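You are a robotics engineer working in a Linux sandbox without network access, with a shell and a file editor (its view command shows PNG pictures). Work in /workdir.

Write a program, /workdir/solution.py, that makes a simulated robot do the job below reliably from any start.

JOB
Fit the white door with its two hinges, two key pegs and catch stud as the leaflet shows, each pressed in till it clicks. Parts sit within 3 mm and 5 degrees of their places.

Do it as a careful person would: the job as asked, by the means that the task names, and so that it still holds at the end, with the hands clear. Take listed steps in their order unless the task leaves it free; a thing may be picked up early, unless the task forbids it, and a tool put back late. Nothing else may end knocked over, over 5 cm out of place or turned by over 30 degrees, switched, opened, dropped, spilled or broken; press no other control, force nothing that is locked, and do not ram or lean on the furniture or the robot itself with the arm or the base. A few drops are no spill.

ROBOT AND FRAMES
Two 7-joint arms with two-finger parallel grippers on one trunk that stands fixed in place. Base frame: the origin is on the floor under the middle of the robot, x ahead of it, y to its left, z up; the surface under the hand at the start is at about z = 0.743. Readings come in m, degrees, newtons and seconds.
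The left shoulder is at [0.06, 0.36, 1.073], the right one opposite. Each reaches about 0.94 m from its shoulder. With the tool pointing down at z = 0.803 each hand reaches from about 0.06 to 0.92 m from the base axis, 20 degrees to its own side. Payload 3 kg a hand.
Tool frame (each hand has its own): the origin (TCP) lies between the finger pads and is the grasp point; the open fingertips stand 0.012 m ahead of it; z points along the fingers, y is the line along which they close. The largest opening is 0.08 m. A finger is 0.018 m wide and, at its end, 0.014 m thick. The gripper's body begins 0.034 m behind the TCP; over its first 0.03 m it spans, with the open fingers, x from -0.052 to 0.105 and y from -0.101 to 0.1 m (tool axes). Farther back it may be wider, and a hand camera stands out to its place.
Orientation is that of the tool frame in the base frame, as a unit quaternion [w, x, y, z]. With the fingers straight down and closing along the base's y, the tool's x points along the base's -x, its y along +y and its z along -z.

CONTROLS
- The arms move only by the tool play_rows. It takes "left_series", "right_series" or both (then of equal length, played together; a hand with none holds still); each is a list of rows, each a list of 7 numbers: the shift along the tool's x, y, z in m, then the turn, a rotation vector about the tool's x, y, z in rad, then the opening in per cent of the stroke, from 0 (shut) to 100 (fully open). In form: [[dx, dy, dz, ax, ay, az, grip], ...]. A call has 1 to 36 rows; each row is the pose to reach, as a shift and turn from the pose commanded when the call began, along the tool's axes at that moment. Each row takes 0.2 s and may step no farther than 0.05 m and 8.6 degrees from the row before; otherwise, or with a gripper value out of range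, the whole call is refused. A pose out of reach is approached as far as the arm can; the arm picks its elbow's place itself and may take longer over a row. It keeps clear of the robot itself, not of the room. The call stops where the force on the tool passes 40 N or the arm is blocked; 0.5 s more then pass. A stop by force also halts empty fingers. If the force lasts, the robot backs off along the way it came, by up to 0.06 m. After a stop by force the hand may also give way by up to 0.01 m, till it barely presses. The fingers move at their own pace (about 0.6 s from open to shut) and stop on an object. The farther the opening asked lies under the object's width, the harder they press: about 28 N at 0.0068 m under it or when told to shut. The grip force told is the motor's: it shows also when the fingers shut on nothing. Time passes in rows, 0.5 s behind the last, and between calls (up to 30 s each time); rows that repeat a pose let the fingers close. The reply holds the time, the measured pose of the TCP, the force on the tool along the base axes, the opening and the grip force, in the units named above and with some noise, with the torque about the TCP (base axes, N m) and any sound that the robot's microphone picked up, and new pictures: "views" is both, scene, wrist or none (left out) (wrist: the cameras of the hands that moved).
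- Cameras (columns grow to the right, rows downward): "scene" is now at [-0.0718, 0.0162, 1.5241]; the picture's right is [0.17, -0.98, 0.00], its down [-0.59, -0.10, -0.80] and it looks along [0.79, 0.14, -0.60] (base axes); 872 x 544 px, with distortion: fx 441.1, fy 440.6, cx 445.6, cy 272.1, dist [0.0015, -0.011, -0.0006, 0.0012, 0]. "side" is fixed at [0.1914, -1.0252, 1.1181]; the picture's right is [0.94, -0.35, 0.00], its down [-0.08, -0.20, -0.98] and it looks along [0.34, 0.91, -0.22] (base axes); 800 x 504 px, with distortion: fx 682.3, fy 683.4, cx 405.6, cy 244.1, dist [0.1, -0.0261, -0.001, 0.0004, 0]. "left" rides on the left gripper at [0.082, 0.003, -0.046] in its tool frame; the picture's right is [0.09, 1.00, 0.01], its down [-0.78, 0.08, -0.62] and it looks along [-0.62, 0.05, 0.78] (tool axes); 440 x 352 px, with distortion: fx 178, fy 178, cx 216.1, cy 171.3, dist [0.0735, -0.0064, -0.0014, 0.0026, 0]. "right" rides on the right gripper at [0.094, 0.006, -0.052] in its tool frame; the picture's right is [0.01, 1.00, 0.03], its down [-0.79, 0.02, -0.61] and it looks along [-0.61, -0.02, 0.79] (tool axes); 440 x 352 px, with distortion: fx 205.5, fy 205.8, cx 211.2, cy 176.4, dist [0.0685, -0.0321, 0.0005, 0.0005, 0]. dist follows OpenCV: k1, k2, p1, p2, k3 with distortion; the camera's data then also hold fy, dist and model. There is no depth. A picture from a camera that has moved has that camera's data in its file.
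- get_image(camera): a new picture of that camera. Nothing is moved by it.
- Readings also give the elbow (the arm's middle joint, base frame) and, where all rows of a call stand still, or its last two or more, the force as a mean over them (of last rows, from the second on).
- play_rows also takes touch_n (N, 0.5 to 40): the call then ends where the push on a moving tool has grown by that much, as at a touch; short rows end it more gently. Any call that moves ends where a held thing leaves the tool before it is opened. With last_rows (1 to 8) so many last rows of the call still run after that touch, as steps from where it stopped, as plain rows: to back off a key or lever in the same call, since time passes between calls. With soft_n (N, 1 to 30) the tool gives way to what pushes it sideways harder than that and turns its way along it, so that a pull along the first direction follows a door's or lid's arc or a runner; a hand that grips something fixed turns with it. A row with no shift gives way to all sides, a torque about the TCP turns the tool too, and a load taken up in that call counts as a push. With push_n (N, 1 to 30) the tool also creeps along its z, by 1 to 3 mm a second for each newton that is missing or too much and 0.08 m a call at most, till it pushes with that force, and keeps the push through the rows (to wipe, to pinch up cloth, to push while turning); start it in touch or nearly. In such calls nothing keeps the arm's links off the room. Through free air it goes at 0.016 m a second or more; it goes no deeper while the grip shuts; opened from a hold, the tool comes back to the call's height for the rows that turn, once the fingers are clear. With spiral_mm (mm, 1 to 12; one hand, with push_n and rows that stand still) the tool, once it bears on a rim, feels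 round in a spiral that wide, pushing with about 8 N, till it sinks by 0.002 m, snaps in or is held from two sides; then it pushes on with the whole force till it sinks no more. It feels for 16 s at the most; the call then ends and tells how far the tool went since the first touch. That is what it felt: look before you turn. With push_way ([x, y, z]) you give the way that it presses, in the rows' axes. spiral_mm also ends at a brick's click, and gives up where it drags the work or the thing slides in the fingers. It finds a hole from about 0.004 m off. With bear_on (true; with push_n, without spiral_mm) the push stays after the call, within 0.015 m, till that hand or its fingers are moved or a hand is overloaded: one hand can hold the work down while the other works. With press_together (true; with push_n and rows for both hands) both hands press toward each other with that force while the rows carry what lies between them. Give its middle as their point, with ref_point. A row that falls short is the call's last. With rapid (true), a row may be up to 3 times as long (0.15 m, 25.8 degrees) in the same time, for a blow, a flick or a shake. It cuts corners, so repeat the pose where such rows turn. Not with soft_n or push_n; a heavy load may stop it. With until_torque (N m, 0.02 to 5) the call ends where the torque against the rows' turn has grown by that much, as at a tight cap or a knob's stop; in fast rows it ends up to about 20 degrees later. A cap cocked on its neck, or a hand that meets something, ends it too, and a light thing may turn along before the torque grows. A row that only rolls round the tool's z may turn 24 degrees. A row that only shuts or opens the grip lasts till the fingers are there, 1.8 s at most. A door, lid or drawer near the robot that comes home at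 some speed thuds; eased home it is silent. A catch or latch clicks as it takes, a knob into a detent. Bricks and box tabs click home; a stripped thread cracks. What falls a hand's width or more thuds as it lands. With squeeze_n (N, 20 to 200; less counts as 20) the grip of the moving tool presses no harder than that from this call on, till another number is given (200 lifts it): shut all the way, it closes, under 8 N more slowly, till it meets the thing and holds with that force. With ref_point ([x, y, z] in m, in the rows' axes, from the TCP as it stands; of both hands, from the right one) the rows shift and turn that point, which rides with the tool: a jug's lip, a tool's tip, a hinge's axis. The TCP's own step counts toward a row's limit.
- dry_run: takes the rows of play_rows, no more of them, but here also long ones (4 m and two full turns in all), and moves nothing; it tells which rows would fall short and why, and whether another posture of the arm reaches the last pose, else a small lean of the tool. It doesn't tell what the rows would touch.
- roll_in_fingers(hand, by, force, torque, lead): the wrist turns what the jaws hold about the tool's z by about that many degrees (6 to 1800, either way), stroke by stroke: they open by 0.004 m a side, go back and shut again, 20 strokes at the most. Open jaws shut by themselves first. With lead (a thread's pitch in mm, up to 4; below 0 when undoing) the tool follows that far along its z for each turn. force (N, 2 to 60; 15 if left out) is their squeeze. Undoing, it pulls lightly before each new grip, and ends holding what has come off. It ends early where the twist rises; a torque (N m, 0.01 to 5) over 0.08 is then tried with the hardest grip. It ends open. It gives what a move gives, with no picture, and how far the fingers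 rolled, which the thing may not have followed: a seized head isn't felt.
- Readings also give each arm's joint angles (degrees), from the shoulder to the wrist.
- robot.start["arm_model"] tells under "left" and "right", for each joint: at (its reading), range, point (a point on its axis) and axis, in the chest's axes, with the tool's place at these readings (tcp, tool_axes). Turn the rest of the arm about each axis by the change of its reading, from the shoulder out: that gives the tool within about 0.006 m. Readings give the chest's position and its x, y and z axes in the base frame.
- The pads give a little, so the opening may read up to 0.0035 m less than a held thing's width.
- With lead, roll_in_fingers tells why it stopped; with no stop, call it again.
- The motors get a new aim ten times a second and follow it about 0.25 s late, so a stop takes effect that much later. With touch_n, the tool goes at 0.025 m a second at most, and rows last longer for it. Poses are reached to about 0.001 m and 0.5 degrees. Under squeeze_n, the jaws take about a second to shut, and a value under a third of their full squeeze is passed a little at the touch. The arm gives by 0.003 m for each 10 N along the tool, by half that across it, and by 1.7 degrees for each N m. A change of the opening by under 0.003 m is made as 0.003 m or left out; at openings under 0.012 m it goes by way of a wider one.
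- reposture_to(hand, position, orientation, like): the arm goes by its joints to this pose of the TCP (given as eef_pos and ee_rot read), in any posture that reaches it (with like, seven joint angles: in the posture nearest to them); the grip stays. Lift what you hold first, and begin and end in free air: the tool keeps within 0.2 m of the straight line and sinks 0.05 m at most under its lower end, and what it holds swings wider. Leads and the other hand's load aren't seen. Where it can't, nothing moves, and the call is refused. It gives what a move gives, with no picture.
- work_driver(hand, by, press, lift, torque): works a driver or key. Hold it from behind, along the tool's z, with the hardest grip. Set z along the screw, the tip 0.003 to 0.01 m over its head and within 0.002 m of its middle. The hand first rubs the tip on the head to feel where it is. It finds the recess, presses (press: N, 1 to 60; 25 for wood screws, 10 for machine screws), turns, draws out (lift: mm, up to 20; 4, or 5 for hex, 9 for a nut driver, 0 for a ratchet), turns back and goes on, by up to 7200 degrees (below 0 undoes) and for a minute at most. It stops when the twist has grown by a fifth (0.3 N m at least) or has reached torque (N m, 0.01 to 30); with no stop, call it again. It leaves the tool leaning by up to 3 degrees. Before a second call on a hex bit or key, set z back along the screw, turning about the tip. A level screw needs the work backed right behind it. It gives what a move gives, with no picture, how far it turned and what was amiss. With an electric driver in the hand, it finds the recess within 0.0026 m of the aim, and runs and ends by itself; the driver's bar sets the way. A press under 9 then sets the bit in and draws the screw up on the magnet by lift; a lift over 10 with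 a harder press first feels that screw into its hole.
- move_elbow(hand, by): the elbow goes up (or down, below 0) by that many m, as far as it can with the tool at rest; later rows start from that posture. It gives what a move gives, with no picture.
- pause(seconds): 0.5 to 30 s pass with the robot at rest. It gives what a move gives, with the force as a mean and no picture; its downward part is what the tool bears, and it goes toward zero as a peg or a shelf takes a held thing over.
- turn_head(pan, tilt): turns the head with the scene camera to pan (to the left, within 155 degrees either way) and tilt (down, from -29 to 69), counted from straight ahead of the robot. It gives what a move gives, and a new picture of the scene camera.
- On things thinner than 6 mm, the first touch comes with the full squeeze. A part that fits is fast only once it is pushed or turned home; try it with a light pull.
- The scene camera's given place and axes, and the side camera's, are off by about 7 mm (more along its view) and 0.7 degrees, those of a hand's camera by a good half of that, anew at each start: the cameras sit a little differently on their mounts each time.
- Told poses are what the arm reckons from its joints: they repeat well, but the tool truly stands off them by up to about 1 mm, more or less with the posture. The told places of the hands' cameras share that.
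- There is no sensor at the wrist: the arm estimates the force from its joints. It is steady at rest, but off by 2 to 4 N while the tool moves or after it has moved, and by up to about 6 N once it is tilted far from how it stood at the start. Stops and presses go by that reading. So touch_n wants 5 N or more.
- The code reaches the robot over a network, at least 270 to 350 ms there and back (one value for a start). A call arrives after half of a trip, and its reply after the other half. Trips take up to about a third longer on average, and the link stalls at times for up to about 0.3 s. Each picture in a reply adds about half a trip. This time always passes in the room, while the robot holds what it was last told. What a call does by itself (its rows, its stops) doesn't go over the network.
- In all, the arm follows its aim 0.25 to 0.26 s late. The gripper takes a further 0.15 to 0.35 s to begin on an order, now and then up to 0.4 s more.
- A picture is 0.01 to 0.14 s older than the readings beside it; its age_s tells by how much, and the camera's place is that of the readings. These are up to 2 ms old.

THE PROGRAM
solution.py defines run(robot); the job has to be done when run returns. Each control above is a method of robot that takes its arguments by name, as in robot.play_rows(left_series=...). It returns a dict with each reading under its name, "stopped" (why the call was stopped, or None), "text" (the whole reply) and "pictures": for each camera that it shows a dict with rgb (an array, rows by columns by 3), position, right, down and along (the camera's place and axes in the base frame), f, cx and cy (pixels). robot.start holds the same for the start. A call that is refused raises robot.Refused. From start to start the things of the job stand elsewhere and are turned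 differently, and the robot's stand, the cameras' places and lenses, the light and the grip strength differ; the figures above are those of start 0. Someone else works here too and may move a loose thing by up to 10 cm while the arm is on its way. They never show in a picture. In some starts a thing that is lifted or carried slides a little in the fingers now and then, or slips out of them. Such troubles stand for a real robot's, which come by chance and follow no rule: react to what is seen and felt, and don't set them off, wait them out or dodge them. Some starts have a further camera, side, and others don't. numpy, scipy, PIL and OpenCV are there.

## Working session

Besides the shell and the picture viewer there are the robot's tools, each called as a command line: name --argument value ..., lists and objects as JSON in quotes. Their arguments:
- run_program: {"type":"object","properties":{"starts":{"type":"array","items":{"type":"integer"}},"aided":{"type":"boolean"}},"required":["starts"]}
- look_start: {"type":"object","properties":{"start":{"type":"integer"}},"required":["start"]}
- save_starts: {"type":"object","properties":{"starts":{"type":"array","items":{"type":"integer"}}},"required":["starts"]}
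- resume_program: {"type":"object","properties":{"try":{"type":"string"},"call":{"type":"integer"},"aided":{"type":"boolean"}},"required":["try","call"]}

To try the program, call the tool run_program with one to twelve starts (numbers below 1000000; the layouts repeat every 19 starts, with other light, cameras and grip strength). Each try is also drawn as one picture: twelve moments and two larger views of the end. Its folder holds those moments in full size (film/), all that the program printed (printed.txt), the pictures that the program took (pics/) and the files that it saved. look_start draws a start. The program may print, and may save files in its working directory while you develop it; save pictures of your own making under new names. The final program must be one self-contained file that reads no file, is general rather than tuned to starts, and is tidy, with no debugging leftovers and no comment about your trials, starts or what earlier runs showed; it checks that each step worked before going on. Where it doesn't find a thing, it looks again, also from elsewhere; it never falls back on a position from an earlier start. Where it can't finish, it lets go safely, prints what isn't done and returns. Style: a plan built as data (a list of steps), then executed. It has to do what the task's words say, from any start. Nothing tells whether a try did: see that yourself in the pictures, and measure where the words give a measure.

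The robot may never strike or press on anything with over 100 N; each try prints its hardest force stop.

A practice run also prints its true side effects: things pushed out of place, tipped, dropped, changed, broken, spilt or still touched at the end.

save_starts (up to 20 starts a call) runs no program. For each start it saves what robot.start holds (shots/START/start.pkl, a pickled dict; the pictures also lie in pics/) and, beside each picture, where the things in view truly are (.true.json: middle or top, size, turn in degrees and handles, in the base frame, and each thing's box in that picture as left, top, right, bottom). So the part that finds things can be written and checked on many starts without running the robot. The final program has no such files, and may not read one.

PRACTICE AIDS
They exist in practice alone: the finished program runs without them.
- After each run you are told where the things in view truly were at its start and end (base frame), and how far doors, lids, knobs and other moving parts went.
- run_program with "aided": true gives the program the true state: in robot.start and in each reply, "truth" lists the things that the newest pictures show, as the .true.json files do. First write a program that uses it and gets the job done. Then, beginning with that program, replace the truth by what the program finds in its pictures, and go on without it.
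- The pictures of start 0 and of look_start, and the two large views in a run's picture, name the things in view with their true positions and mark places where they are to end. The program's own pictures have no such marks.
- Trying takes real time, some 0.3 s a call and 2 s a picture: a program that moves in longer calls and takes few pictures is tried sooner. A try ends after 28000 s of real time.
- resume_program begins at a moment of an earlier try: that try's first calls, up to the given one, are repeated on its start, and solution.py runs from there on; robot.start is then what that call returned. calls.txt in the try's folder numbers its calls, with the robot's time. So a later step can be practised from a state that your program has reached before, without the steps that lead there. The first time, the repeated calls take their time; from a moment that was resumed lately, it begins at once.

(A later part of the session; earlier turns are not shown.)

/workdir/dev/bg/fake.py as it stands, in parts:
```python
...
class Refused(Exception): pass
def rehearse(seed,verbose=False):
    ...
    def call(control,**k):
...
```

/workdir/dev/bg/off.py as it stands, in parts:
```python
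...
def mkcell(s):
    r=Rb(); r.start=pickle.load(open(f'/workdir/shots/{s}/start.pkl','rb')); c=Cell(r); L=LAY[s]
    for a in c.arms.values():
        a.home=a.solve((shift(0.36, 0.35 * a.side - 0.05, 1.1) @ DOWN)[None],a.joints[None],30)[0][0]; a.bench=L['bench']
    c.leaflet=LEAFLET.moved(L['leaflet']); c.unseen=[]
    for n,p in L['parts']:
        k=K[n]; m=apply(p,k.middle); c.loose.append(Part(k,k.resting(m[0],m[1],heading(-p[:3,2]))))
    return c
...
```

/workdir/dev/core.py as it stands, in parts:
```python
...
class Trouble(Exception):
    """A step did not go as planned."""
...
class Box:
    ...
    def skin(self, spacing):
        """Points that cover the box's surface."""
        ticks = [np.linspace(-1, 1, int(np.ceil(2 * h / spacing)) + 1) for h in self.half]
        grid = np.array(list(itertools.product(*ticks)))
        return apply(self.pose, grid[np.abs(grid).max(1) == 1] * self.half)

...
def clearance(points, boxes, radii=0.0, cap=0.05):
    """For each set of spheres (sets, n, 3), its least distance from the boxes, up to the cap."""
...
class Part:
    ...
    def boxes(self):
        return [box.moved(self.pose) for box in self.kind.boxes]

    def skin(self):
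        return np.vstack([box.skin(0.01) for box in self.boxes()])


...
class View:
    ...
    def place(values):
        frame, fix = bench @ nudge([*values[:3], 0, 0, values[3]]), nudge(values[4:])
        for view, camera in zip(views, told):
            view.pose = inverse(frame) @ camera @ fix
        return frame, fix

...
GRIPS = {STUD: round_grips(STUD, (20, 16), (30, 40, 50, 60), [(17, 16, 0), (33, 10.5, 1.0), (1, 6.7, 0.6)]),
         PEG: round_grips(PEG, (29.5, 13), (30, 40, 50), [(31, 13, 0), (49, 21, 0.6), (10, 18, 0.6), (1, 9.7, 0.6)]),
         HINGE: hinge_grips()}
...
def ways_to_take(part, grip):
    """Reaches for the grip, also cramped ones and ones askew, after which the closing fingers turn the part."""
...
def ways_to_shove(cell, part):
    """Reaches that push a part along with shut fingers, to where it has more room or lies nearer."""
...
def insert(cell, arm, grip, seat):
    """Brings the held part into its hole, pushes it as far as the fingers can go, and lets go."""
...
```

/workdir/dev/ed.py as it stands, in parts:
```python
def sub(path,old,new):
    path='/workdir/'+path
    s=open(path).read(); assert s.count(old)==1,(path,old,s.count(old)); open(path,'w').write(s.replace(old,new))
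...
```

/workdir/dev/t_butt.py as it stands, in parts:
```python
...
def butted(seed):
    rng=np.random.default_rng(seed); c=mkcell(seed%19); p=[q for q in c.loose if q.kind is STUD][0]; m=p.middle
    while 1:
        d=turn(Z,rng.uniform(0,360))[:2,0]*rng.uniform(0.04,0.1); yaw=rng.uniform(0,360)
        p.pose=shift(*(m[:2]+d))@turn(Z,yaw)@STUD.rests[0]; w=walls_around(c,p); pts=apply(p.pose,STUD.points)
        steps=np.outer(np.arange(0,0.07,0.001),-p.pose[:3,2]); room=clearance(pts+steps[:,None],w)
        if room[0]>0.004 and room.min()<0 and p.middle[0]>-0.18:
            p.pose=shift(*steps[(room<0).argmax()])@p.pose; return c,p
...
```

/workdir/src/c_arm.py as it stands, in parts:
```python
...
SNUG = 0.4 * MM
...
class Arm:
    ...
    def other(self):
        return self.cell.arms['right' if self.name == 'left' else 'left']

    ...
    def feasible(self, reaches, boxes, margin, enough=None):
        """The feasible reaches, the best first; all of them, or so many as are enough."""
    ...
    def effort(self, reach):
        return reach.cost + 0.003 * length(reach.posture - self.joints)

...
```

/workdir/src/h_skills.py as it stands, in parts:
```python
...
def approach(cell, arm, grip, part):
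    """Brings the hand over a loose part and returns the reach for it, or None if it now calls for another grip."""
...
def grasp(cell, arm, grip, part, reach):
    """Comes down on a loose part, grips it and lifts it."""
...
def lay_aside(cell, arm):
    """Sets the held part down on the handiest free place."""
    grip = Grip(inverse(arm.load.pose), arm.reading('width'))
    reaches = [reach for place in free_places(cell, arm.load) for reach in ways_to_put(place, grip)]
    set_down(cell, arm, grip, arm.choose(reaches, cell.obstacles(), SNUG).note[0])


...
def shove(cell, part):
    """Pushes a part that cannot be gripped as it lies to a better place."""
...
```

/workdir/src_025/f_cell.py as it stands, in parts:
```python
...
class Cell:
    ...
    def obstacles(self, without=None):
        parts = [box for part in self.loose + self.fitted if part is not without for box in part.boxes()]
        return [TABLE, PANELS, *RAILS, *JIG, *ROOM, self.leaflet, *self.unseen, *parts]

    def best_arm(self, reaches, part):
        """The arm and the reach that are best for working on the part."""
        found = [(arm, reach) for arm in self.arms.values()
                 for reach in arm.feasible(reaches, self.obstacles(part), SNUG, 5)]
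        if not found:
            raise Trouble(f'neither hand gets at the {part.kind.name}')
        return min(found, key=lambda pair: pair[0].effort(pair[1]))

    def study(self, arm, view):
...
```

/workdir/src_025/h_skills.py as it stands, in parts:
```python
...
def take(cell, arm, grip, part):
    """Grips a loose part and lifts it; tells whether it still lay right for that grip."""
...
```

```bash
cd /workdir; cat src/h_skills.py src/i_main.py
```

```text
# ---------------------------------------------------------------- handling a part

IN_HOLE = {STUD: 2.5 * MM, PEG: 2.5 * MM, HINGE: 6 * MM}
GRIPPING_TIME = 7.5


def tool_yaw(pose):
    return heading(pose[:3, 1]) - 90


def locate(cell, views, part, span):
    """The part as the views show it: where it is thought to be, or else within the span of there."""
    seen = fit_part(views, part, cell.covers(), ON_FLOOR)
    others = [other for other in cell.loose + cell.fitted if other is not part]
    for found in find_parts(views, [part.kind], *part.middle[:2, None] + (-span, span), cell.covers(), 3):
        if (found.score > seen.score + 0.08 and (seen.score < CLEAR_SCORE or overlap(found, seen))
                and not any(overlap(found, other) for other in others)):
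            return found
    return seen


def inspect(cell, arm, part, yaw):
    """Looks at a loose part from close by, from more sides if need be, and corrects its pose; returns the views."""
    arm.spread(STROKE)
    views = []
    for swing, farther in ((0, 0), (45, 0), (-45, 0.06), (0, 0.1)):
        distance = 0.1 + 0.9 * part.kind.tall + farther
        views.append(cell.study(arm, arm.look(part.middle, distance, yaw + swing, 10 * (part.rest == STANDING), 15)))
        for some, needed in ((views[-1:], CLEAR_SCORE), (views, FAIR_SCORE))[:len(views)]:
            seen = locate(cell, some, part, 0.11)
            note('look', arm, part, seen)
            if seen.score > needed:
                part.pose, part.rest = seen.pose, seen.rest
                return some
    raise Trouble(f'the {part.kind.name} is not where it was')


def catch(cell, arm, part):
    """Watches a part that has just been seen astray; if it creeps on, heads it off and lays it on the door."""
    first, then, speed = replace(part), cell.clock, np.zeros(3)
    walls = walls_around(cell, part)

    def watch(arm):
        seen = locate(cell, [cell.study(arm, arm.snap())], part, 0.03)
        note('hover', arm, part, seen)
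        if seen.score > FAIR_SCORE:
            speed[:2] = (seen.middle - first.middle)[:2] / (cell.clock - then)

    def after(seconds):
        steps = np.outer(np.linspace(0, cell.clock - then + seconds, 40), speed)
        room = np.minimum.accumulate(clearance(apply(first.pose, part.kind.points) + steps[:, None], walls))
        return shift(*steps[room >= min(room[0], 0)][-1]) @ first.pose

    cell.call('pause', seconds=0.5)
    watch(arm)
    if length(speed) < 0.5 * MM:
        return False
    ahead = replace(part, pose=after(2 * GRIPPING_TIME))
    reaches = [reach for grip in GRIPS[part.kind] if not grip.inserts for reach in ways_to_take(ahead, grip)]
    reaches += [replace(reach, cost=reach.cost - 1, opening=min(reach.opening + 0.016, STROKE)) for reach in reaches]
    arm, reach = cell.best_arm(reaches, part)
    arm.spread(reach.opening)
    arm.travel(reach.posture)
    part.pose = after(0)
    watch(arm)
    way = from_above(after(GRIPPING_TIME) @ inverse(ahead.pose) @ reach.way[1])
    note('catch', arm, (speed / MM).round(2), cell.clock - then, cell.clock)
    grasp(cell, arm, reach.note[1], part, replace(reach, way=way))
    lay_aside(cell, arm)
    return True


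def approach(cell, arm, grip, part):
    """Brings the hand over a loose part and returns the reach for it, or None if it now calls for another grip."""
    before, boxes = replace(part), cell.obstacles(part)
    for again in range(3):
        views = inspect(cell, arm, part, tool_yaw(part.pose @ grip.tool))
        moved, before = strayed(part, before), replace(part)
        if moved > 0.004 and part.kind is not HINGE and catch(cell, arm, part):
            return None
        reach = min(arm.feasible(ways_to_take(part, grip), boxes, SNUG, 5), key=arm.effort, default=None)
        if reach is None or (moved > 0.01 and reach.cost > 2.5):
            return None
        held = inverse(part.pose) @ reach.way[1]
        arm.spread(reach.opening + 0.014 * arm.can_spread(reach.way[0], reach.opening, reach.opening + 0.014))
        arm.travel(reach.posture)
        close = cell.study(arm, arm.snap())
        seen = locate(cell, [close], part, 0.03)
        note('hover', arm, part, seen)
        if seen.score > FAIR_SCORE and strayed(part, seen) < 0.004:
            part.pose = fit_part([*views, close], part, cell.covers(), ON_FLOOR, reaches=(2.5, 1.5)).pose
            return replace(reach, way=from_above(part.pose @ held))
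        if again and moved < 0.002:
            return reach
    raise Trouble(f'the {part.kind.name} does not keep still')


def grasp(cell, arm, grip, part, reach):
    """Comes down on a loose part, grips it and lifts it."""
    above, goal = reach.way
    arm.move(above, reach.opening, wait=3)
    arm.disturbed = part
    if arm.lower(goal, 0.004, 0):
        if arm.pose[2, 3] > goal[2, 3] + 0.0025:
            note('met', arm, goal)
            raise Trouble(f'the fingers met something beside the {part.kind.name}')
        arm.move(shift(z=FLOOR_GAP) @ arm.pose)
    arm.shut(grip.width)
    note('shut', arm, grip.width, cell.clock)
    if not max(grip.width - 0.0055, 0.003) < arm.reading('width') < grip.width + 0.002:
        arm.move(opening=reach.opening, wait=2)
        raise Trouble(f'the {part.kind.name} is not squarely between the fingers')
    cell.loose.remove(part)
    arm.load = Part(part.kind, inverse(grip.tool), part.rest)
    arm.move(above, pace=0.008)


def check_load(cell, arm):
    """Looks whether a turned part has slid in the fingers; along the line of sight only a long slide shows."""
    view = cell.study(arm, arm.snap(-0.0015))
    held = replace(arm.load, pose=arm.pose @ arm.load.pose)
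    seen = fit_part([view], held, [], (5, 1, 5, 0, 0, 0), arm.pose, (4, 2.5, 1.5, 1.5))
    note('held', arm, held, seen, view)
    sight = (arm.load.middle - arm.lens[:3, 3]) * (1, 0, 1)
    sight /= length(sight)
    if seen.score > LEAST_SCORE:
        for way, doubt in ((sight, 4 * MM), (np.cross(sight, Y), MM)):
            slide = (seen.middle - held.middle) @ arm.pose[:3, :3] @ way
            arm.load.pose = shift(*way * (slide - np.clip(slide, -doubt, doubt))) @ arm.load.pose


def set_down(cell, arm, grip, place):
    """Sets the held part down and lets go of it, slowly, so that it neither rolls nor topples."""
    reach = arm.choose(ways_to_put(place, grip), cell.obstacles(), SNUG)
    arm.travel(reach.posture)
    above, goal = reach.way
    arm.lower(goal, 0.008, 0.005)
    note('down', arm, goal)
    arm.load = arm.disturbed = None
    cell.loose.append(place)
    arm.move(opening=arm.reading('width') + 0.004, wait=4)
    arm.move(opening=reach.opening, wait=2)
    arm.move(above, pace=0.008)


def lay_aside(cell, arm):
    """Sets the held part down on the handiest free place."""
    grip = Grip(inverse(arm.load.pose), arm.reading('width'))
    reaches = [reach for place in free_places(cell, arm.load) for reach in ways_to_put(place, grip)]
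    set_down(cell, arm, grip, arm.choose(reaches, cell.obstacles(), SNUG).note[0])


def pursue(cell, arm, part):
    """Looks under the hand for a round part that has got away, before it can creep off the bench."""
    part.pose, part.rest = part.kind.resting(*arm.pose[:2, 3], 0), LYING
    if part not in cell.loose:
        cell.loose.append(part)
    inspect(cell, arm, part, tool_yaw(arm.pose))
    catch(cell, arm, part)


def shove(cell, part):
    """Pushes a part that cannot be gripped as it lies to a better place."""
    arm, reach = cell.best_arm(ways_to_shove(cell, part), part)
    before = replace(part)
    inspect(cell, arm, part, tool_yaw(reach.way[0]))
    if strayed(part, before) > 0.003:
        return
    arm.spread(0)
    arm.travel(reach.posture)
    if arm.lower(reach.way[1], 0.004, 0):
        arm.move(shift(z=FLOOR_GAP) @ arm.pose)
    arm.move(reach.way[-1] @ inverse(reach.way[1]) @ arm.pose, pace=0.0025, touch_n=TOUCH + 2)
    note('shoved', arm, reach.way[-1])
    arm.move(shift(z=HOVER) @ arm.pose, pace=0.004)
    part.pose = reach.note @ part.pose
    inspect(cell, arm, part, tool_yaw(reach.way[0]))
    if part.kind is not HINGE:
        catch(cell, arm, part)


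def aim(cell, arm, grip, seat, hole):
    """Measures the hole anew, from about where the hand will be, for the door has some play in its jig."""
    yaw = tool_yaw(arm.choose(ways_to_insert(seat, grip), cell.fixtures(), SNUG).way[0])
    arm.spread(STROKE)
    for swing in (0, 40):
        view = arm.look(np.array([hole[0] * MM, hole[1] * MM, DOOR_TOP]), 0.15, yaw + swing, -10)
        centre = hole_centre(view, np.array(hole) * MM)
        if centre is not None:
            note('hole', arm.name, (centre / MM - hole[:2]).round(1))
            seat.pose = seat.kind.seat(centre / MM)
            return


def press(arm, seat, lowest):
    """Presses down, harder and harder, till a click is heard or the tool has sunk so low; then eases off."""
    for force in (12, 18, 24, 30, 30):
        if not seat.home and arm.pose[2, 3] > lowest:
            arm.push(force, 7)
            note('push', arm, force)
    if not seat.home and arm.pose[2, 3] > lowest:
        arm.move(shift(z=-0.002) @ arm.pose, pace=0.4 * MM, wait=3)
        note('push', arm, 34)
    if arm.force[2] > TOUCH:
        arm.push(5, 6)


def insert(cell, arm, grip, seat):
    """Brings the held part into its hole, pushes it as far as the fingers can go, and lets go."""
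    kind = seat.kind
    reach = arm.choose(ways_to_insert(seat, grip), cell.obstacles(), SNUG)
    arm.travel(reach.posture)
    if kind is not HINGE:
        check_load(cell, arm)
    goal = reach.way[1] @ inverse(arm.load.pose @ grip.tool)
    entry = entry_depth(kind, grip)

    def depth():
        return entry + goal[2, 3] - arm.pose[2, 3]

    arm.move(shift(z=entry + 0.012) @ goal, pace=0.006, touch_n=TOUCH)
    touched = arm.lower(goal, entry + 0.003, 0.004 * (entry == kind.sunk))
    note('entered', arm, goal, depth())
    if depth() < -0.007 or (entry == kind.sunk and not touched):
        raise Trouble(f'the {kind.name} does not meet the door where it should')
    if depth() < IN_HOLE[kind]:
        arm.push(10, 6)
        note('rim', arm, goal, depth())
    if depth() < IN_HOLE[kind] and not seat.home:
        rim = depth()
        arm.push(12, 10, slant=0, spiral_mm=6)
        note('spiral', arm, goal, depth())
        if depth() - min(rim, 0) < IN_HOLE[kind] and not seat.home:
            raise Trouble(f'the {kind.name} does not go into its hole')
    press(arm, seat, goal[2, 3] + (-0.005 if entry == kind.sunk else 0.003))
    note('inserted', arm, goal, depth())
    arm.load = arm.disturbed = None
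    cell.fitted.append(seat)
    arm.move(opening=reach.opening, wait=3)
    arm.move(shift(z=HOVER) @ arm.pose, pace=0.008)


def press_home(cell, seat):
    """Presses on the top of a part that stands in its hole, with a fingertip, till it is home."""
    top = apply(seat.pose, [8 * MM * (seat.kind is HINGE), 0, seat.kind.tall])
    reaches = [Reach(abs(tilt) / 10, from_above(shift(*top) @ attitude(yaw, tilt) @ shift(0, -0.005, -FINGERTIP)), 0)
               for yaw in range(0, 360, 30) for tilt in (0, 12, 24, 36)]
    arm, reach = cell.best_arm(reaches, seat)
    above, goal = reach.way
    arm.spread(0)
    arm.travel(reach.posture)
    if arm.lower(goal, 0.012, 0.004):
        note('top', arm, goal)
        press(arm, seat, goal[2, 3] - 0.004)
        seat.home = seat.home or abs(arm.pose[2, 3] - goal[2, 3]) < 0.0015
    note('top', arm, goal)
    arm.move(above, pace=0.008)
    if not seat.home:
        cell.fitted.remove(seat)
        raise Trouble(f'the {seat.kind.name} has not clicked home')


def bring(cell, seat, hole):
    """Plans the way of a loose part into the seat and follows it, as long as the part lies as planned."""
    plans = [(*plan_carries(cell, part, seat), part) for part in cell.loose if part.kind is seat.kind]
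    if not plans:
        raise Trouble(f'no loose {seat.kind.name} is to be seen')
    _, carries, part = min(plans, key=lambda plan: plan[0] + 10 * (0 < plan[2].score < FAIR_SCORE))
    note('plan', carries)
    if not carries:
        shove(cell, part)
    for carry in carries:
        cell.mishaps.append((carry.arm, carry.grip))
        if carry.place is seat:
            aim(cell, carry.arm, carry.grip, seat, hole)
        reach = approach(cell, carry.arm, carry.grip, part)
        if reach:
            grasp(cell, carry.arm, carry.grip, part, reach)
            part = carry.place
            (insert if part is seat else set_down)(cell, carry.arm, carry.grip, part)
        cell.mishaps.pop()
        if not reach:
            return


def fit(cell, kind, hole):
    """Fits one part of that kind into the hole, unless one is home there."""
    seat = cell.seat_at_work = cell.seats.setdefault(hole, Part(kind, kind.seat(hole)))
    if cell.unseen:
        survey(cell)
    for _ in range(5):
        if seat not in cell.fitted:
            bring(cell, seat, hole)
    if seat not in cell.fitted:
        raise Trouble(f'the {kind.name} cannot be gripped')
    if not seat.home:
        press_home(cell, seat)
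    note('RESULT', cell, seat)


def secure(cell):
    """Goes over the fittings again if one has been heard to come loose."""
    for hole, seat in cell.seats.items():
        if not seat.home:
            fit(cell, seat.kind, hole)
    if not all(seat.home for seat in cell.seats.values()):
        raise Trouble('a fitting has come loose')


def let_go(cell):
    """Takes the hands up from the work and sees to what they hold or have just lost."""
    for arm in cell.arms.values():
        if arm.pose[2, 3] < 0.12:
            arm.move(shift(z=HOVER) @ arm.pose, pace=0.008)
        if arm.load:
            lay_aside(cell, arm)
        lost, arm.disturbed = arm.disturbed, None
        if lost and lost.kind is not HINGE:
            pursue(cell, arm, lost)
    cell.unseen = [WORK_AREA]


def withdraw(cell):
    if any(arm.load for arm in cell.arms.values()):
        let_go(cell)
    for arm in cell.arms.values():
        arm.park()


# ---------------------------------------------------------------- the plan

PLAN = [
    ('find the door', find_door),
    ('measure the door with the right hand', measure_door, 'right'),
    ('measure the door with the left hand', measure_door, 'left'),
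    ('find the fittings', survey),
    ('fit the catch stud', fit, STUD, STUD_HOLE),
    ('fit the far key peg', fit, PEG, PEG_HOLES[0]),
    ('fit the near key peg', fit, PEG, PEG_HOLES[1]),
    ('fit the right hinge', fit, HINGE, CUP_HOLES[0]),
    ('fit the left hinge', fit, HINGE, CUP_HOLES[1]),
    ('make sure that all is home', secure),
    ('take the hands away', withdraw),
]
ATTEMPTS = 8


def attempt(cell, title, action, arguments):
    """Does one step, beginning it anew after trouble; tells whether it got done."""
    for again in range(ATTEMPTS):
        try:
            if again:
                let_go(cell)
            action(cell, *arguments)
            return True
        except (Trouble, cell.robot.Refused, np.linalg.LinAlgError, cv2.error) as trouble:
            print(f'{title}: {trouble}')
    return False


def run(robot):
    cell = Cell(robot)
    for k, (title, action, *arguments) in enumerate(PLAN):
        if not attempt(cell, title, action, arguments):
            attempt(cell, 'take the hands away', withdraw, [])
            print('Not done:', ', '.join(step[0] for step in PLAN[k:] if step[1] is not withdraw))
            return
    print('Done: all five fittings have clicked home.')
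```

```bash
cd /workdir; sed -n 70,135p src/c_arm.py; cat dev/fake.py; cat dev/t_butt.py; cat dev/res.sh; cat dev/final.sh; cat dev/build.sh; cat dev/ed.py
```

```text
        self.bench = np.eye(4)
        self.lens_fix = np.eye(4)
        self.opening = STROKE
        self.load, self.disturbed = None, None
        self.white = None
        picture = start['pictures'].get(name) or cell.robot.get_image(camera=name)['pictures'][name]
        self.told_lens = inverse(self.pose) @ told_camera(picture)
        self.home = self.joints

    # readings

    def reading(self, key):
        return self.cell.state[f'{self.name}_{key}']

    @property
    def pose(self):
        pose = shift(*self.reading('eef_pos'))
        pose[:3, :3] = Rotation.from_quat(np.roll(self.reading('ee_rot'), -1)).as_matrix()
        return inverse(self.bench) @ pose

    @property
    def joints(self):
        return np.array(self.reading('joint angles'))

    @property
    def force(self):
        return self.bench[:3, :3].T @ self.reading('ft_force')

    @property
    def lens(self):
        return self.told_lens @ self.lens_fix

    @property
    def other(self):
        return self.cell.arms['right' if self.name == 'left' else 'left']

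    @property
    def shoulder(self):
        return apply(inverse(self.bench) @ self.chest, self.points[0])

    # kinematics

    def chain(self, joints):
        """For each posture the tool's pose, and a point and the axis of each joint."""
        angles = np.radians(np.atleast_2d(joints) - self.at)[..., None, None]
        turns = np.eye(3) + np.sin(angles) * self.spin + (1 - np.cos(angles)) * (self.spin @ self.spin)
        root = inverse(self.bench) @ self.chest
        count = len(angles)
        rotation, offset = np.tile(root[:3, :3], (count, 1, 1)), np.tile(root[:3, 3], (count, 1))
        points, axes = np.empty((2, count, 7, 3))
        for j in range(7):
            points[:, j], axes[:, j] = rotation @ self.points[j] + offset, rotation @ self.axes[j]
            rotation = rotation @ turns[:, j]
            offset = points[:, j] - rotation @ self.points[j]
        poses = np.tile(np.eye(4), (count, 1, 1))
        poses[:, :3, :3], poses[:, :3, 3] = rotation, offset
        return poses @ self.tool, points, axes

    def solve(self, goals, joints, rounds=12, swivel=None):
        """Postures for the goals and how far they keep from the joints' ends (below 0: no solution)."""
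        joints = np.array(joints, float)
        low, high = self.limits[0] + 4, self.limits[1] - 4
        low[3] = 29
        for k in range(rounds + 1):
            poses, points, axes = self.chain(joints)
            miss = np.hstack([goals[:, :3, 3] - poses[:, :3, 3], 0.3 * rotvec(
"""kinematic rehearsal with perception stubbed: python fake.py first last step"""
import core
from off import *
from core import _s
class Refused(Exception): pass
def rehearse(seed,verbose=False):
    rng=np.random.default_rng(seed); c=mkcell(seed%19); c.robot.Refused=Refused; c.state=dict(c.state); c.state['stopped']=None
    if seed>=19:
        parts=[]
        for k in (HINGE,HINGE,PEG,PEG,STUD):
            while 1:
                x=rng.uniform(-0.165,0.19); y=rng.uniform(0.24,0.39) if k is HINGE else rng.uniform(-0.41,-0.12)
                p=Part(k,shift(x,y)@turn(Z,rng.uniform(0,360))@k.rests[0]); sk=p.skin()
                if sk[:,0].min()>-0.19 and min(length((p.middle-a.shoulder)[:2]) for a in c.arms.values())<0.89 and clearance(sk[None],[DOOR,*JIG,c.leaflet]+[b for q in parts for b in q.boxes()])[0]>0.008: break
            parts.append(p)
        c.loose=parts
    def setj(a,j):
        P=a.bench@a.chain(j)[0][0]; n=a.name
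        c.state.update({n+'_joint angles':np.array(j),n+'_eef_pos':P[:3,3],n+'_ee_rot':np.roll(Rotation.from_matrix(P[:3,:3]).as_quat(),1)})
    for a in c.arms.values(): setj(a,a.home)
    log=[]; high=[0]
    def call(control,**k):
        if control=='reposture_to':
            a=c.arms[k['hand']]; setj(a,k['like'])
            if a.load: high[0]=max(high[0],a.pose[2,3])
        elif control=='play_rows':
            a=c.arms['left' if 'left_series' in k else 'right']; r=np.array(k[a.name+'_series'][-1])
            goal=a.pose@nudge([*r[:3]/MM,*np.degrees(r[3:6])]); j,room=a.solve(goal[None],a.joints[None],12)
            if gap(a.chain(j)[0][0],goal)[0]>0.003: log.append(f'SHORT{gap(a.chain(j)[0][0],goal)[0]/MM:.0f}')
            setj(a,j[0]); c.state[a.name+'_width']=max(r[6]/100*STROKE,getattr(a,'w',0)) 
            if r[6]>0: a.w=0
            if k.get('push_n',0)>12: c.seat_at_work.home=True
        return c.state
    c.call=call; c.study=lambda a,v:v
    Arm.snap=lambda s,m=0:None
    def shut(a,w): a.w=w-0.001; a.move(opening=0)
    def lower(a,goal,early,beyond): a.move(goal); return beyond>0
    Arm.shut,Arm.lower=shut,lower
    core.locate=lambda cell,views,part,span:replace(part,score=0.8)
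    core.fit_part=lambda views,part,*a,**k:replace(part,score=0.8)
    core.hole_centre=lambda v,h:h[:2]
    def survey(cell): cell.unseen=[]
    core.survey=survey
    def note(tag,*a):
        if tag=='plan': log.append('['+' '.join(x.arm.name[0]+':'+gs(x.grip) for x in a[0])+']')
    core.note=note; core.print=lambda *a:log.append('TROUBLE '+str(a[0]))
    start=' '.join(_s(p) for p in c.loose)
    ok=all(attempt(c,t,f,a) for t,f,*a in PLAN[4:])
    bad=not ok or any(l.startswith(('TR','SH','[]')) for l in log)
    print(seed,'ok' if ok else 'FAIL',f'high {high[0]:.2f}',*((start,*log,'LEFT',_s(c.loose)) if bad or verbose else ()),flush=True)
    return c
if __name__=='__main__':
    core.ATTEMPTS=3
    for s in range(*map(int,sys.argv[1:4])): rehearse(s)
"""studs that were moved and crept till stopped: is there a plan or a shove? python t_butt.py first last step"""
from off import *
from core import _s
def butted(seed):
    rng=np.random.default_rng(seed); c=mkcell(seed%19); p=[q for q in c.loose if q.kind is STUD][0]; m=p.middle
    while 1:
        d=turn(Z,rng.uniform(0,360))[:2,0]*rng.uniform(0.04,0.1); yaw=rng.uniform(0,360)
        p.pose=shift(*(m[:2]+d))@turn(Z,yaw)@STUD.rests[0]; w=walls_around(c,p); pts=apply(p.pose,STUD.points)
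        steps=np.outer(np.arange(0,0.07,0.001),-p.pose[:3,2]); room=clearance(pts+steps[:,None],w)
        if room[0]>0.004 and room.min()<0 and p.middle[0]>-0.18:
            p.pose=shift(*steps[(room<0).argmax()])@p.pose; return c,p
if __name__=='__main__':
  for seed in range(*map(int,sys.argv[1:4])):
    c,p=butted(seed); seat=Part(STUD,STUD.seat(STUD_HOLE)); out=[]
    for k in range(4):
        out.append(_s(p)+f":{min(length((p.middle-a.shoulder)[:2]) for a in c.arms.values()):.2f}")
        try: a,r=c.best_arm([r for g in GRIPS[STUD] for r in ways_to_take(p,g)],p); out.append(f'{gs(r.note[1])} {r.cost:.1f}'); break
        except Trouble: pass
        t=time.time()
        try: a,r=c.best_arm(ways_to_shove(c,p),p)
        except Trouble: out.append('STUCK'); break
        out.append(f'shove {time.time()-t:.0f}s'); p.pose=r.note@p.pose
    print(seed,*out,flush=True)
#!/bin/bash
for d in /workdir/runs/$1*; do echo "== $(basename $d)"; grep -E "${2:-!!|RESULT|^[a-zA-Z]}" $d/notes.txt | cut -c1-200; done
#!/bin/bash
cd /workdir
cat src/[a-i]_*.py | grep -vE '^\s*note\(' | python -c "
import sys,re
s=sys.stdin.read()
s=re.sub(r'\n+(# -{20,})',r'\n\n\n\1',s)
sys.stdout.write(s.rstrip()+'\n')" > ${1:-solution.py}
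python - ${1:-solution.py} <<'X'
import ast,sys,re,collections
s=open(sys.argv[1]).read(); t=ast.parse(s)
words=collections.Counter(re.findall(r'\w+',s))
for n in ast.walk(t):
    names=[n.name] if isinstance(n,(ast.FunctionDef,ast.ClassDef)) else [n.id] if isinstance(n,ast.Name) and isinstance(n.ctx,ast.Store) else [n.attr] if isinstance(n,ast.Attribute) and isinstance(n.ctx,ast.Store) else []
    for x in names:
        if words[x]<2 and not x.startswith('_'): print('unused',x)
    if isinstance(n,ast.FunctionDef):
        loads={m.id for m in ast.walk(n) if isinstance(m,ast.Name) and isinstance(m.ctx,ast.Load)}
        for x in {m.id for m in ast.walk(n) if isinstance(m,ast.Name) and isinstance(m.ctx,ast.Store)}|{a.arg for a in n.args.args}:
            if x not in loads and x not in('_','self'): print('unused local',n.name,x)
print(len(s.split('\n')),'lines, longest',max(map(len,s.split('\n'))))
X
#!/bin/bash
cd /workdir
cat src/[a-i]_*.py dev/dbg.py > dev/core.py
# the printed text goes to a file, so that the run's reply stays short
(cat dev/core.py; cat <<'X'
import builtins as _b
_f=open('notes.txt','w')
def print(*a):
    _b.print(*a,file=_f,flush=True)
    if str(a[0]).startswith(('Not done','Done')): _b.print(*a)
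X
) > solution.py
def sub(path,old,new):
    path='/workdir/'+path
    s=open(path).read(); assert s.count(old)==1,(path,old,s.count(old)); open(path,'w').write(s.replace(old,new))
def between(path,a,b,new):
    path='/workdir/'+path
    s=open(path).read(); i=s.index(a); j=s.index(b,i) if b else len(s); open(path,'w').write(s[:i]+new+s[j:])
```

```bash
cd /workdir/dev; cat > /tmp/e1.py <<'X'
from ed import *
sub('src/h_skills.py','''def shove(cell, part):
    """Pushes a part that cannot be gripped as it lies to a better place."""
    arm, reach = cell.best_arm(ways_to_shove(cell, part), part)
    before = replace(part)
''','''def shove(cell, arm, reach, part):
    """Pushes a part along to a better place."""
    before = replace(part)
''')
sub('src/h_skills.py','''def aim(cell, arm, grip, seat, hole):''','''def clear_away(cell, parts):
    """Takes the handiest of these loose parts to a free place."""
    takes = [(arm, reach) for part in parts for arm, reach in cell.options(
        [reach for grip in GRIPS[part.kind] if not grip.inserts for reach in ways_to_take(part, grip)], part)]
    if not takes:
        raise Trouble('neither hand gets at it')
    arm, reach = min(takes, key=lambda take: take[1].cost)
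    part, grip = reach.note
    reach = approach(cell, arm, grip, part)
    if reach:
        grasp(cell, arm, grip, part, reach)
        lay_aside(cell, arm)


def make_room(cell, part):
    """Shoves a part that cannot be gripped as it lies, or else takes a neighbour out of the way."""
    shoves = cell.options(ways_to_shove(cell, part), part)
    if shoves:
        shove(cell, *shoves[0], part)
    else:
        clear_away(cell, [other for other in cell.loose
                          if other is not part and clearance(part.skin()[None], other.boxes())[0] < 0.04])


def aim(cell, arm, grip, seat, hole):''')
sub('src/h_skills.py','''        shove(cell, part)
    for carry''','''        make_room(cell, part)
    for carry''')
sub('src/f_cell.py','''    def best_arm(self, reaches, part):
        """The arm and the reach that are best for working on the part."""
        found = [(arm, reach) for arm in self.arms.values()
                 for reach in arm.feasible(reaches, self.obstacles(part), SNUG, 5)]
        if not found:
            raise Trouble(f'neither hand gets at the {part.kind.name}')
        return min(found, key=lambda pair: pair[0].effort(pair[1]))
''','''    def options(self, reaches, part):
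        """Pairs of an arm and a reach that are feasible for working on the part, the best first."""
        found = [(arm, reach) for arm in self.arms.values()
                 for reach in arm.feasible(reaches, self.obstacles(part), SNUG, 5)]
        return sorted(found, key=lambda pair: pair[0].effort(pair[1]))

    def best_arm(self, reaches, part):
        for option in self.options(reaches, part):
            return option
        raise Trouble(f'neither hand gets at the {part.kind.name}')
''')
X
PYTHONPATH=.:$PYTHONPATH python /tmp/e1.py; ./build.sh; cat off.py; cat dbg.py
```

```text
from core import *
import pickle,time,sys
np.set_printoptions(suppress=True,precision=3)
LAY=pickle.load(open('/workdir/dev/layouts.pkl','rb')); K={k.name:k for k in COUNTS}
class Rb: pass
def mkcell(s):
    r=Rb(); r.start=pickle.load(open(f'/workdir/shots/{s}/start.pkl','rb')); c=Cell(r); L=LAY[s]
    for a in c.arms.values():
        a.home=a.solve((shift(0.36, 0.35 * a.side - 0.05, 1.1) @ DOWN)[None],a.joints[None],30)[0][0]; a.bench=L['bench']
    c.leaflet=LEAFLET.moved(L['leaflet']); c.unseen=[]
    for n,p in L['parts']:
        k=K[n]; m=apply(p,k.middle); c.loose.append(Part(k,k.resting(m[0],m[1],heading(-p[:3,2]))))
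    return c
def gs(g):
    t=g.tool; p=apply(t,[0,0,PAD_MIDDLE])/MM
    return f"w{g.width/MM:.0f}z{p[2]:.0f}a{np.degrees(np.arctan2(-t[0,2],-t[2,2])):.0f}/{np.degrees(np.arcsin(t[1,2])):.0f}"
def cs(c): return f"{c.arm.name[0]}:{gs(c.grip)}->({c.place.middle[0]/MM:.0f},{c.place.middle[1]/MM:.0f},r{c.place.rest},{heading(-c.place.pose[:3,2] if c.place.rest==0 else c.place.pose[:3,0]):.0f})"
if __name__=='__main__':
  for s in map(int,sys.argv[1:]):
    c=mkcell(s)
    for kind,hole in [(STUD,STUD_HOLE)]+[(PEG,h) for h in PEG_HOLES]+[(HINGE,h) for h in CUP_HOLES]:
        t=time.time(); seat=Part(kind,kind.seat(hole),9)
        res=[(*plan_carries(c,p,seat),p) for p in c.loose if p.kind is kind]
        cost,ch,p=min(res,key=lambda r:r[0])
        print(s,kind.name[-4:],f'{time.time()-t:.0f}s',np.round([r[0] for r in res],1),' '.join(cs(x).split('->')[0] if x.place is seat else cs(x) for x in ch),flush=True)
        c.loose.remove(p); c.fitted.append(seat)


# ======== development only ========
import pickle, time
np.set_printoptions(suppress=True, precision=4, linewidth=200)
_LOG=[]; _SV=[]; _TR=[]; _CELL=[]; _N=[0]
def _brief(r):
    keys=('clock','left_','right_','chest','head pan','left joints','right joints','stops so far')
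    t=' | '.join(l for l in r['text'].split('\n') if not l.startswith(keys))
    return t.replace('the force on the tool changed by as much as was asked','touch').split('; the commanded')[0]
def _truth(arm,part):
    t=[x for x in arm.cell.state.get('truth',[]) if x['name']==part.kind.name]
    if not t: return ''
    x=min(t,key=lambda x:length(apply(inverse(arm.bench),x['centre'])-part.middle))
    return f"true{((apply(inverse(arm.bench@part.pose),x['centre'])-part.kind.middle)/MM).round(1)} dtilt {x['tilt']-angle_between(part.pose[:3,2],Z):.0f}"
def _gs(g):
    t=g.tool; p=apply(t,[0,0,PAD_MIDDLE])/MM
    return f"w{g.width/MM:.0f}z{p[2]:.0f}a{np.degrees(np.arctan2(-t[0,2],-t[2,2])):.0f}/{np.degrees(np.arcsin(t[1,2])):.0f}"
def _s(x):
    if isinstance(x,Part): return f"{x.kind.name[-4:].strip()}{x.rest}({x.middle[0]/MM:.0f},{x.middle[1]/MM:.0f},{heading(x.pose[:3,0] if abs(x.pose[2,2])>0.9 else -x.pose[:3,2]):.0f})"+(f"{x.score:.2f}" if x.score else '')
    if isinstance(x,Carry): return f"{x.arm.name[0]}:{_gs(x.grip)}->{_s(x.place)}"
    if isinstance(x,list): return ' '.join(_s(y) for y in x)
    if isinstance(x,(float,np.floating)): return f'{x:.4g}'
    return str(x)
def _rel(a,b):
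    d=inverse(a.pose)@b.pose
    return f"d{((apply(d,a.kind.middle)-a.kind.middle)/MM).round(1)} r{np.degrees(rotvec(d)).round(1)}"
def note(tag,*a):
    head=f'{_N[0]:4d} {tag}'
    if tag=='views':
        c=a[1]; arm=c.arms['left']
        _SV.append(dict(views=[(v.picture,v.pose,[(b.pose,b.half) for b in v.screens],k.white) for k,vs in a[0].items() for v in vs],fitted=[(p.kind.name,p.pose) for p in c.fitted],bench=arm.bench,truth=list({(t['name'],tuple(t['centre'])):t for tt in _TR[-12:] for t in tt}.values())))
    elif tag=='RESULT':
        c,seat=a; arm=max(c.arms.values(),key=lambda x:np.abs(x.joints-x.home).max()); v=arm.snap(); _TR.clear()
        _LOG.append((f'done{_N[0]}',v.picture,v.pose,[(b.pose,b.half) for b in v.screens],arm.white,seat.kind.name,seat.pose,seat.pose,arm.pose,arm.bench,c.state.get('truth')))
        print(head,seat.kind.name,seat.home,_truth(arm,seat))
    elif tag in('hover','held','look'):
        arm,p,q=a[:3]; print(head,arm.name[0],_s(q),_rel(p,q),_truth(arm,p),'w',arm.reading('width'))
        v=arm.cell._last; _LOG.append((f'{tag}{_N[0]}',v.picture,v.pose,[(b.pose,b.half) for b in v.screens],arm.white,p.kind.name,p.pose,q.pose,arm.pose,arm.bench,arm.cell.state.get('truth')))
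    elif a and isinstance(a[0],Arm):
        arm=a[0]; rest=[((arm.pose[:3,3]-x[:3,3])/MM).round(1) if isinstance(x,np.ndarray) and x.shape==(4,4) else x for x in a[1:]]
        print(head,arm.name[0],*[_s(x) for x in rest],'F',arm.force.round(0),'w',arm.reading('width'),_brief(arm.cell.state))
    else: print(head,*[_s(x) for x in a])
_call,_study,_run=Cell.call,Cell.study,run
def _c(self,control,**k):
    _N[0]+=1
    try: r=_call(self,control,**k)
    except self.robot.Refused as e:
        print(f'{_N[0]:4d} !! refused',control,e); raise
    b=_brief(r)
    if k.get('views'): _TR.append(r.get('truth',[]))
    if ('heard' in b or r['stopped']) and not k.get('push_n') and not (k.get('touch_n') and b.endswith('touch') and 'heard' not in b): print(f'{_N[0]:4d} !!',control,b)
    return r
def _st(self,arm,view):
    self._last=view; return _study(self,arm,view)
Cell.call,Cell.study=_c,_st
def run(robot):
    t=time.process_time()
    try: _run(robot)
    finally:
        pickle.dump(_LOG,open('log.pkl','wb')); pickle.dump(_SV,open('sv.pkl','wb')); print('cpu',round(time.process_time()-t))
```

```bash
cd /workdir/dev; cat > /tmp/e1.py <<'X'
from ed import *
sub('dev/fake.py',"def rehearse(seed,verbose=False):\n    rng=np.random.default_rng(seed); c=mkcell(seed%19);","def rehearse(seed,verbose=False,c=None,upto=None):\n    given=c; rng=np.random.default_rng(seed); c=c or mkcell(seed%19);")
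sub('dev/fake.py',"    if seed>=19:","    if seed>=19 and not given:")
sub('dev/fake.py',"    def call(control,**k):\n","    def call(control,**k):\n        c.state['clock']+=2\n")
sub('dev/fake.py',"PLAN[4:])","PLAN[4:upto])")
X
PYTHONPATH=.:$PYTHONPATH python /tmp/e1.py; grep -h STUCK o1.txt o2.txt /tmp/*.txt 2>/dev/null | head
```

```text
(no output)
```

```bash
cd /workdir/dev; (OMP_NUM_THREADS=1 timeout 560 python t_butt.py 0 120 2 > o1.txt 2>&1 &  OMP_NUM_THREADS=1 timeout 560 python t_butt.py 1 120 2 > o2.txt 2>&1; wait); grep -h STUCK o1.txt o2.txt; wc -l o1.txt o2.txt
```

```text
16 stud0(190,-243,83):0.96 STUCK
44 stud0(83,-257,-36):0.73 STUCK
54 stud0(122,-234,104):0.90 STUCK
75 stud0(87,-318,126):0.82 STUCK
83 stud0(-84,-231,11):0.61 STUCK
  60 o1.txt
  60 o2.txt
 120 total
```

```bash
cd /workdir/dev; cat > /tmp/tb.py <<'X'
import sys
sys.path.insert(0,'/workdir/dev')
import fake,t_butt,core
core.ATTEMPTS=3
for s in map(int,sys.argv[1:]):
    c,p=t_butt.butted(s)
    fake.rehearse(s,True,c,7)
X
(OMP_NUM_THREADS=1 timeout 560 python /tmp/tb.py 44 83 > o1.txt 2>&1 &  OMP_NUM_THREADS=1 timeout 560 python /tmp/tb.py 75 54 > o2.txt 2>&1; wait); cat o1.txt o2.txt
```

```text
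44 ok high 0.08 stud0(83,-257,-36) peg0(109,-274,101) peg0(-34,-361,-125) inge0(121,323,46) inge0(-100,251,0) [] [r:w37z18a90/15 l:w16z20a60/0] [l:w13z31a90/0 r:w13z30a50/0] [r:w13z31a90/0 r:w13z30a30/0] LEFT inge0(121,323,46) inge0(-100,251,0)
83 ok high 0.11 stud0(-84,-231,11) peg0(151,-238,5) peg0(-60,-236,-100) inge0(36,298,39) inge0(-98,358,-117) [] [r:w7z-1a75/0 l:w16z20a60/0] [r:w13z31a90/0 l:w13z30a50/0] [r:w13z31a53/0 r:w13z30a50/0] LEFT inge0(36,298,39) inge0(-98,358,-117)
75 ok high 0.08 stud0(87,-318,126) peg0(123,-315,-29) peg0(-137,-338,-44) inge0(55,278,-95) inge0(-60,280,-159) [] [r:w16z17a118/0 r:w16z20a40/0] [l:w13z31a90/0 l:w13z30a30/0] [l:w13z31a75/0 l:w13z30a30/0] LEFT inge0(55,278,-95) inge0(-60,280,-159)
54 FAIL high 0.00 stud0(122,-234,104) peg0(-153,-258,120) peg0(-43,-240,-45) inge0(-35,299,117) inge0(122,334,-118) [] TROUBLE fit the catch stud: neither hand gets at it [] TROUBLE fit the catch stud: neither hand gets at it [] TROUBLE fit the catch stud: neither hand gets at it LEFT stud0(122,-234,104) peg0(-153,-258,120) peg0(-43,-240,-45) inge0(-35,299,117) inge0(122,334,-118)
```

run_program --starts '[2007,2009,2011,123,116]' --aided true

```text
start 2007: the program ran to its end; ended at 896 s after 365 calls; force stops 0; side effects: none; picture: runs/030_start2007/film.png
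truly, at the start (base frame, m): catch stud middle [0.644, -0.175, 0.757], turned 109.0 degrees; key peg middle [0.69, -0.197, 0.759], turned -125.0 degrees; key peg middle [0.806, -0.071, 0.759], turned -148.0 degrees; cup hinge middle [0.543, 0.41, 0.759], turned 142.0 degrees; cup hinge middle [0.649, 0.531, 0.759], turned 23.0 degrees; key cupboard door middle [0.699, 0.148, 0.758], turned -83.0 degrees
truly, at the end (base frame, m): catch stud middle [0.597, 0.136, 0.775], turned -143.0 degrees; key peg middle [0.733, 0.153, 0.783], turned -113.0 degrees; key peg middle [0.664, 0.144, 0.782], turned 53.0 degrees; cup hinge middle [0.816, 0.032, 0.8], turned -83.0 degrees; cup hinge middle [0.784, 0.29, 0.8], turned -83.0 degrees
Done: all five fittings have clicked home.

start 2009: the program ran to its end; ended at 896 s after 369 calls; force stops 0; side effects: none; picture: runs/030_start2009/film.png
truly, at the start (base frame, m): catch stud middle [0.856, -0.348, 0.742], turned -160.0 degrees; key peg middle [0.836, -0.188, 0.743], turned -125.0 degrees; key peg middle [0.912, -0.189, 0.743], turned -65.0 degrees; cup hinge middle [0.735, 0.403, 0.743], turned -89.0 degrees; cup hinge middle [0.804, 0.436, 0.743], turned -153.0 degrees; key cupboard door middle [0.787, 0.057, 0.743], turned -88.0 degrees
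truly, at the end (base frame, m): catch stud middle [0.685, 0.054, 0.759], turned -175.0 degrees; key peg middle [0.752, 0.056, 0.766], turned 152.0 degrees; key peg middle [0.821, 0.058, 0.766], turned 92.0 degrees; cup hinge middle [0.893, -0.07, 0.784], turned -88.0 degrees; cup hinge middle [0.885, 0.19, 0.784], turned -88.0 degrees
Done: all five fittings have clicked home.

start 2011: the program ran to its end; ended at 938 s after 388 calls; force stops 0; side effects: none; picture: runs/030_start2011/film.png
truly, at the start (base frame, m): catch stud middle [0.901, -0.141, 0.745], turned -16.0 degrees; key peg middle [0.622, -0.083, 0.746], turned -152.0 degrees; key peg middle [0.729, -0.05, 0.746], turned -120.0 degrees; cup hinge middle [0.82, 0.539, 0.746], turned 159.0 degrees; cup hinge middle [0.669, 0.484, 0.746], turned 34.0 degrees; key cupboard door middle [0.741, 0.192, 0.746], turned -83.0 degrees
truly, at the end (base frame, m): catch stud middle [0.639, 0.18, 0.762], turned -172.0 degrees; key peg middle [0.774, 0.197, 0.769], turned 159.0 degrees; key peg middle [0.705, 0.188, 0.769], turned -173.0 degrees; cup hinge middle [0.825, 0.335, 0.787], turned -83.0 degrees; cup hinge middle [0.858, 0.077, 0.787], turned -82.0 degrees
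Done: all five fittings have clicked home.

start 123: the program ran to its end; ended at 1105 s after 458 calls; force stops 3, the hardest at 104 N; side effects: none; picture: runs/030_start123/film.png
truly, at the start (base frame, m): catch stud middle [0.684, -0.385, 0.753], turned -103.0 degrees; key peg middle [0.753, -0.486, 0.754], turned -126.0 degrees; key peg middle [0.755, -0.442, 0.754], turned -16.0 degrees; cup hinge middle [0.895, 0.087, 0.754], turned -16.0 degrees; cup hinge middle [0.779, 0.127, 0.754], turned 43.0 degrees; key cupboard door middle [0.728, -0.14, 0.754], turned -105.0 degrees
truly, at the end (base frame, m): catch stud middle [0.629, -0.115, 0.77], turned 136.0 degrees; key peg middle [0.761, -0.15, 0.777], turned -60.0 degrees; key peg middle [0.693, -0.132, 0.777], turned 165.0 degrees; cup hinge middle [0.86, -0.042, 0.795], turned -105.0 degrees; cup hinge middle [0.793, -0.293, 0.795], turned -105.0 degrees
Done: all five fittings have clicked home.

start 116: the program ran to its end; ended at 757 s after 318 calls; force stops 0; side effects: none; picture: runs/030_start116/film.png
truly, at the start (base frame, m): catch stud middle [0.808, -0.251, 0.751], turned -157.0 degrees; key peg middle [0.845, -0.075, 0.752], turned -134.0 degrees; key peg middle [0.797, -0.085, 0.752], turned -89.0 degrees; cup hinge middle [0.622, 0.443, 0.753], turned -136.0 degrees; cup hinge middle [0.82, 0.472, 0.753], turned 0.0 degrees; key cupboard door middle [0.701, 0.143, 0.752], turned -80.0 degrees
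truly, at the end (base frame, m): catch stud middle [0.6, 0.126, 0.768], turned 154.0 degrees; key peg middle [0.666, 0.138, 0.775], turned -155.0 degrees; key peg middle [0.735, 0.149, 0.775], turned -140.0 degrees; cup hinge middle [0.823, 0.032, 0.794], turned -80.0 degrees; cup hinge middle [0.78, 0.289, 0.794], turned -80.0 degrees
Done: all five fittings have clicked home.
```

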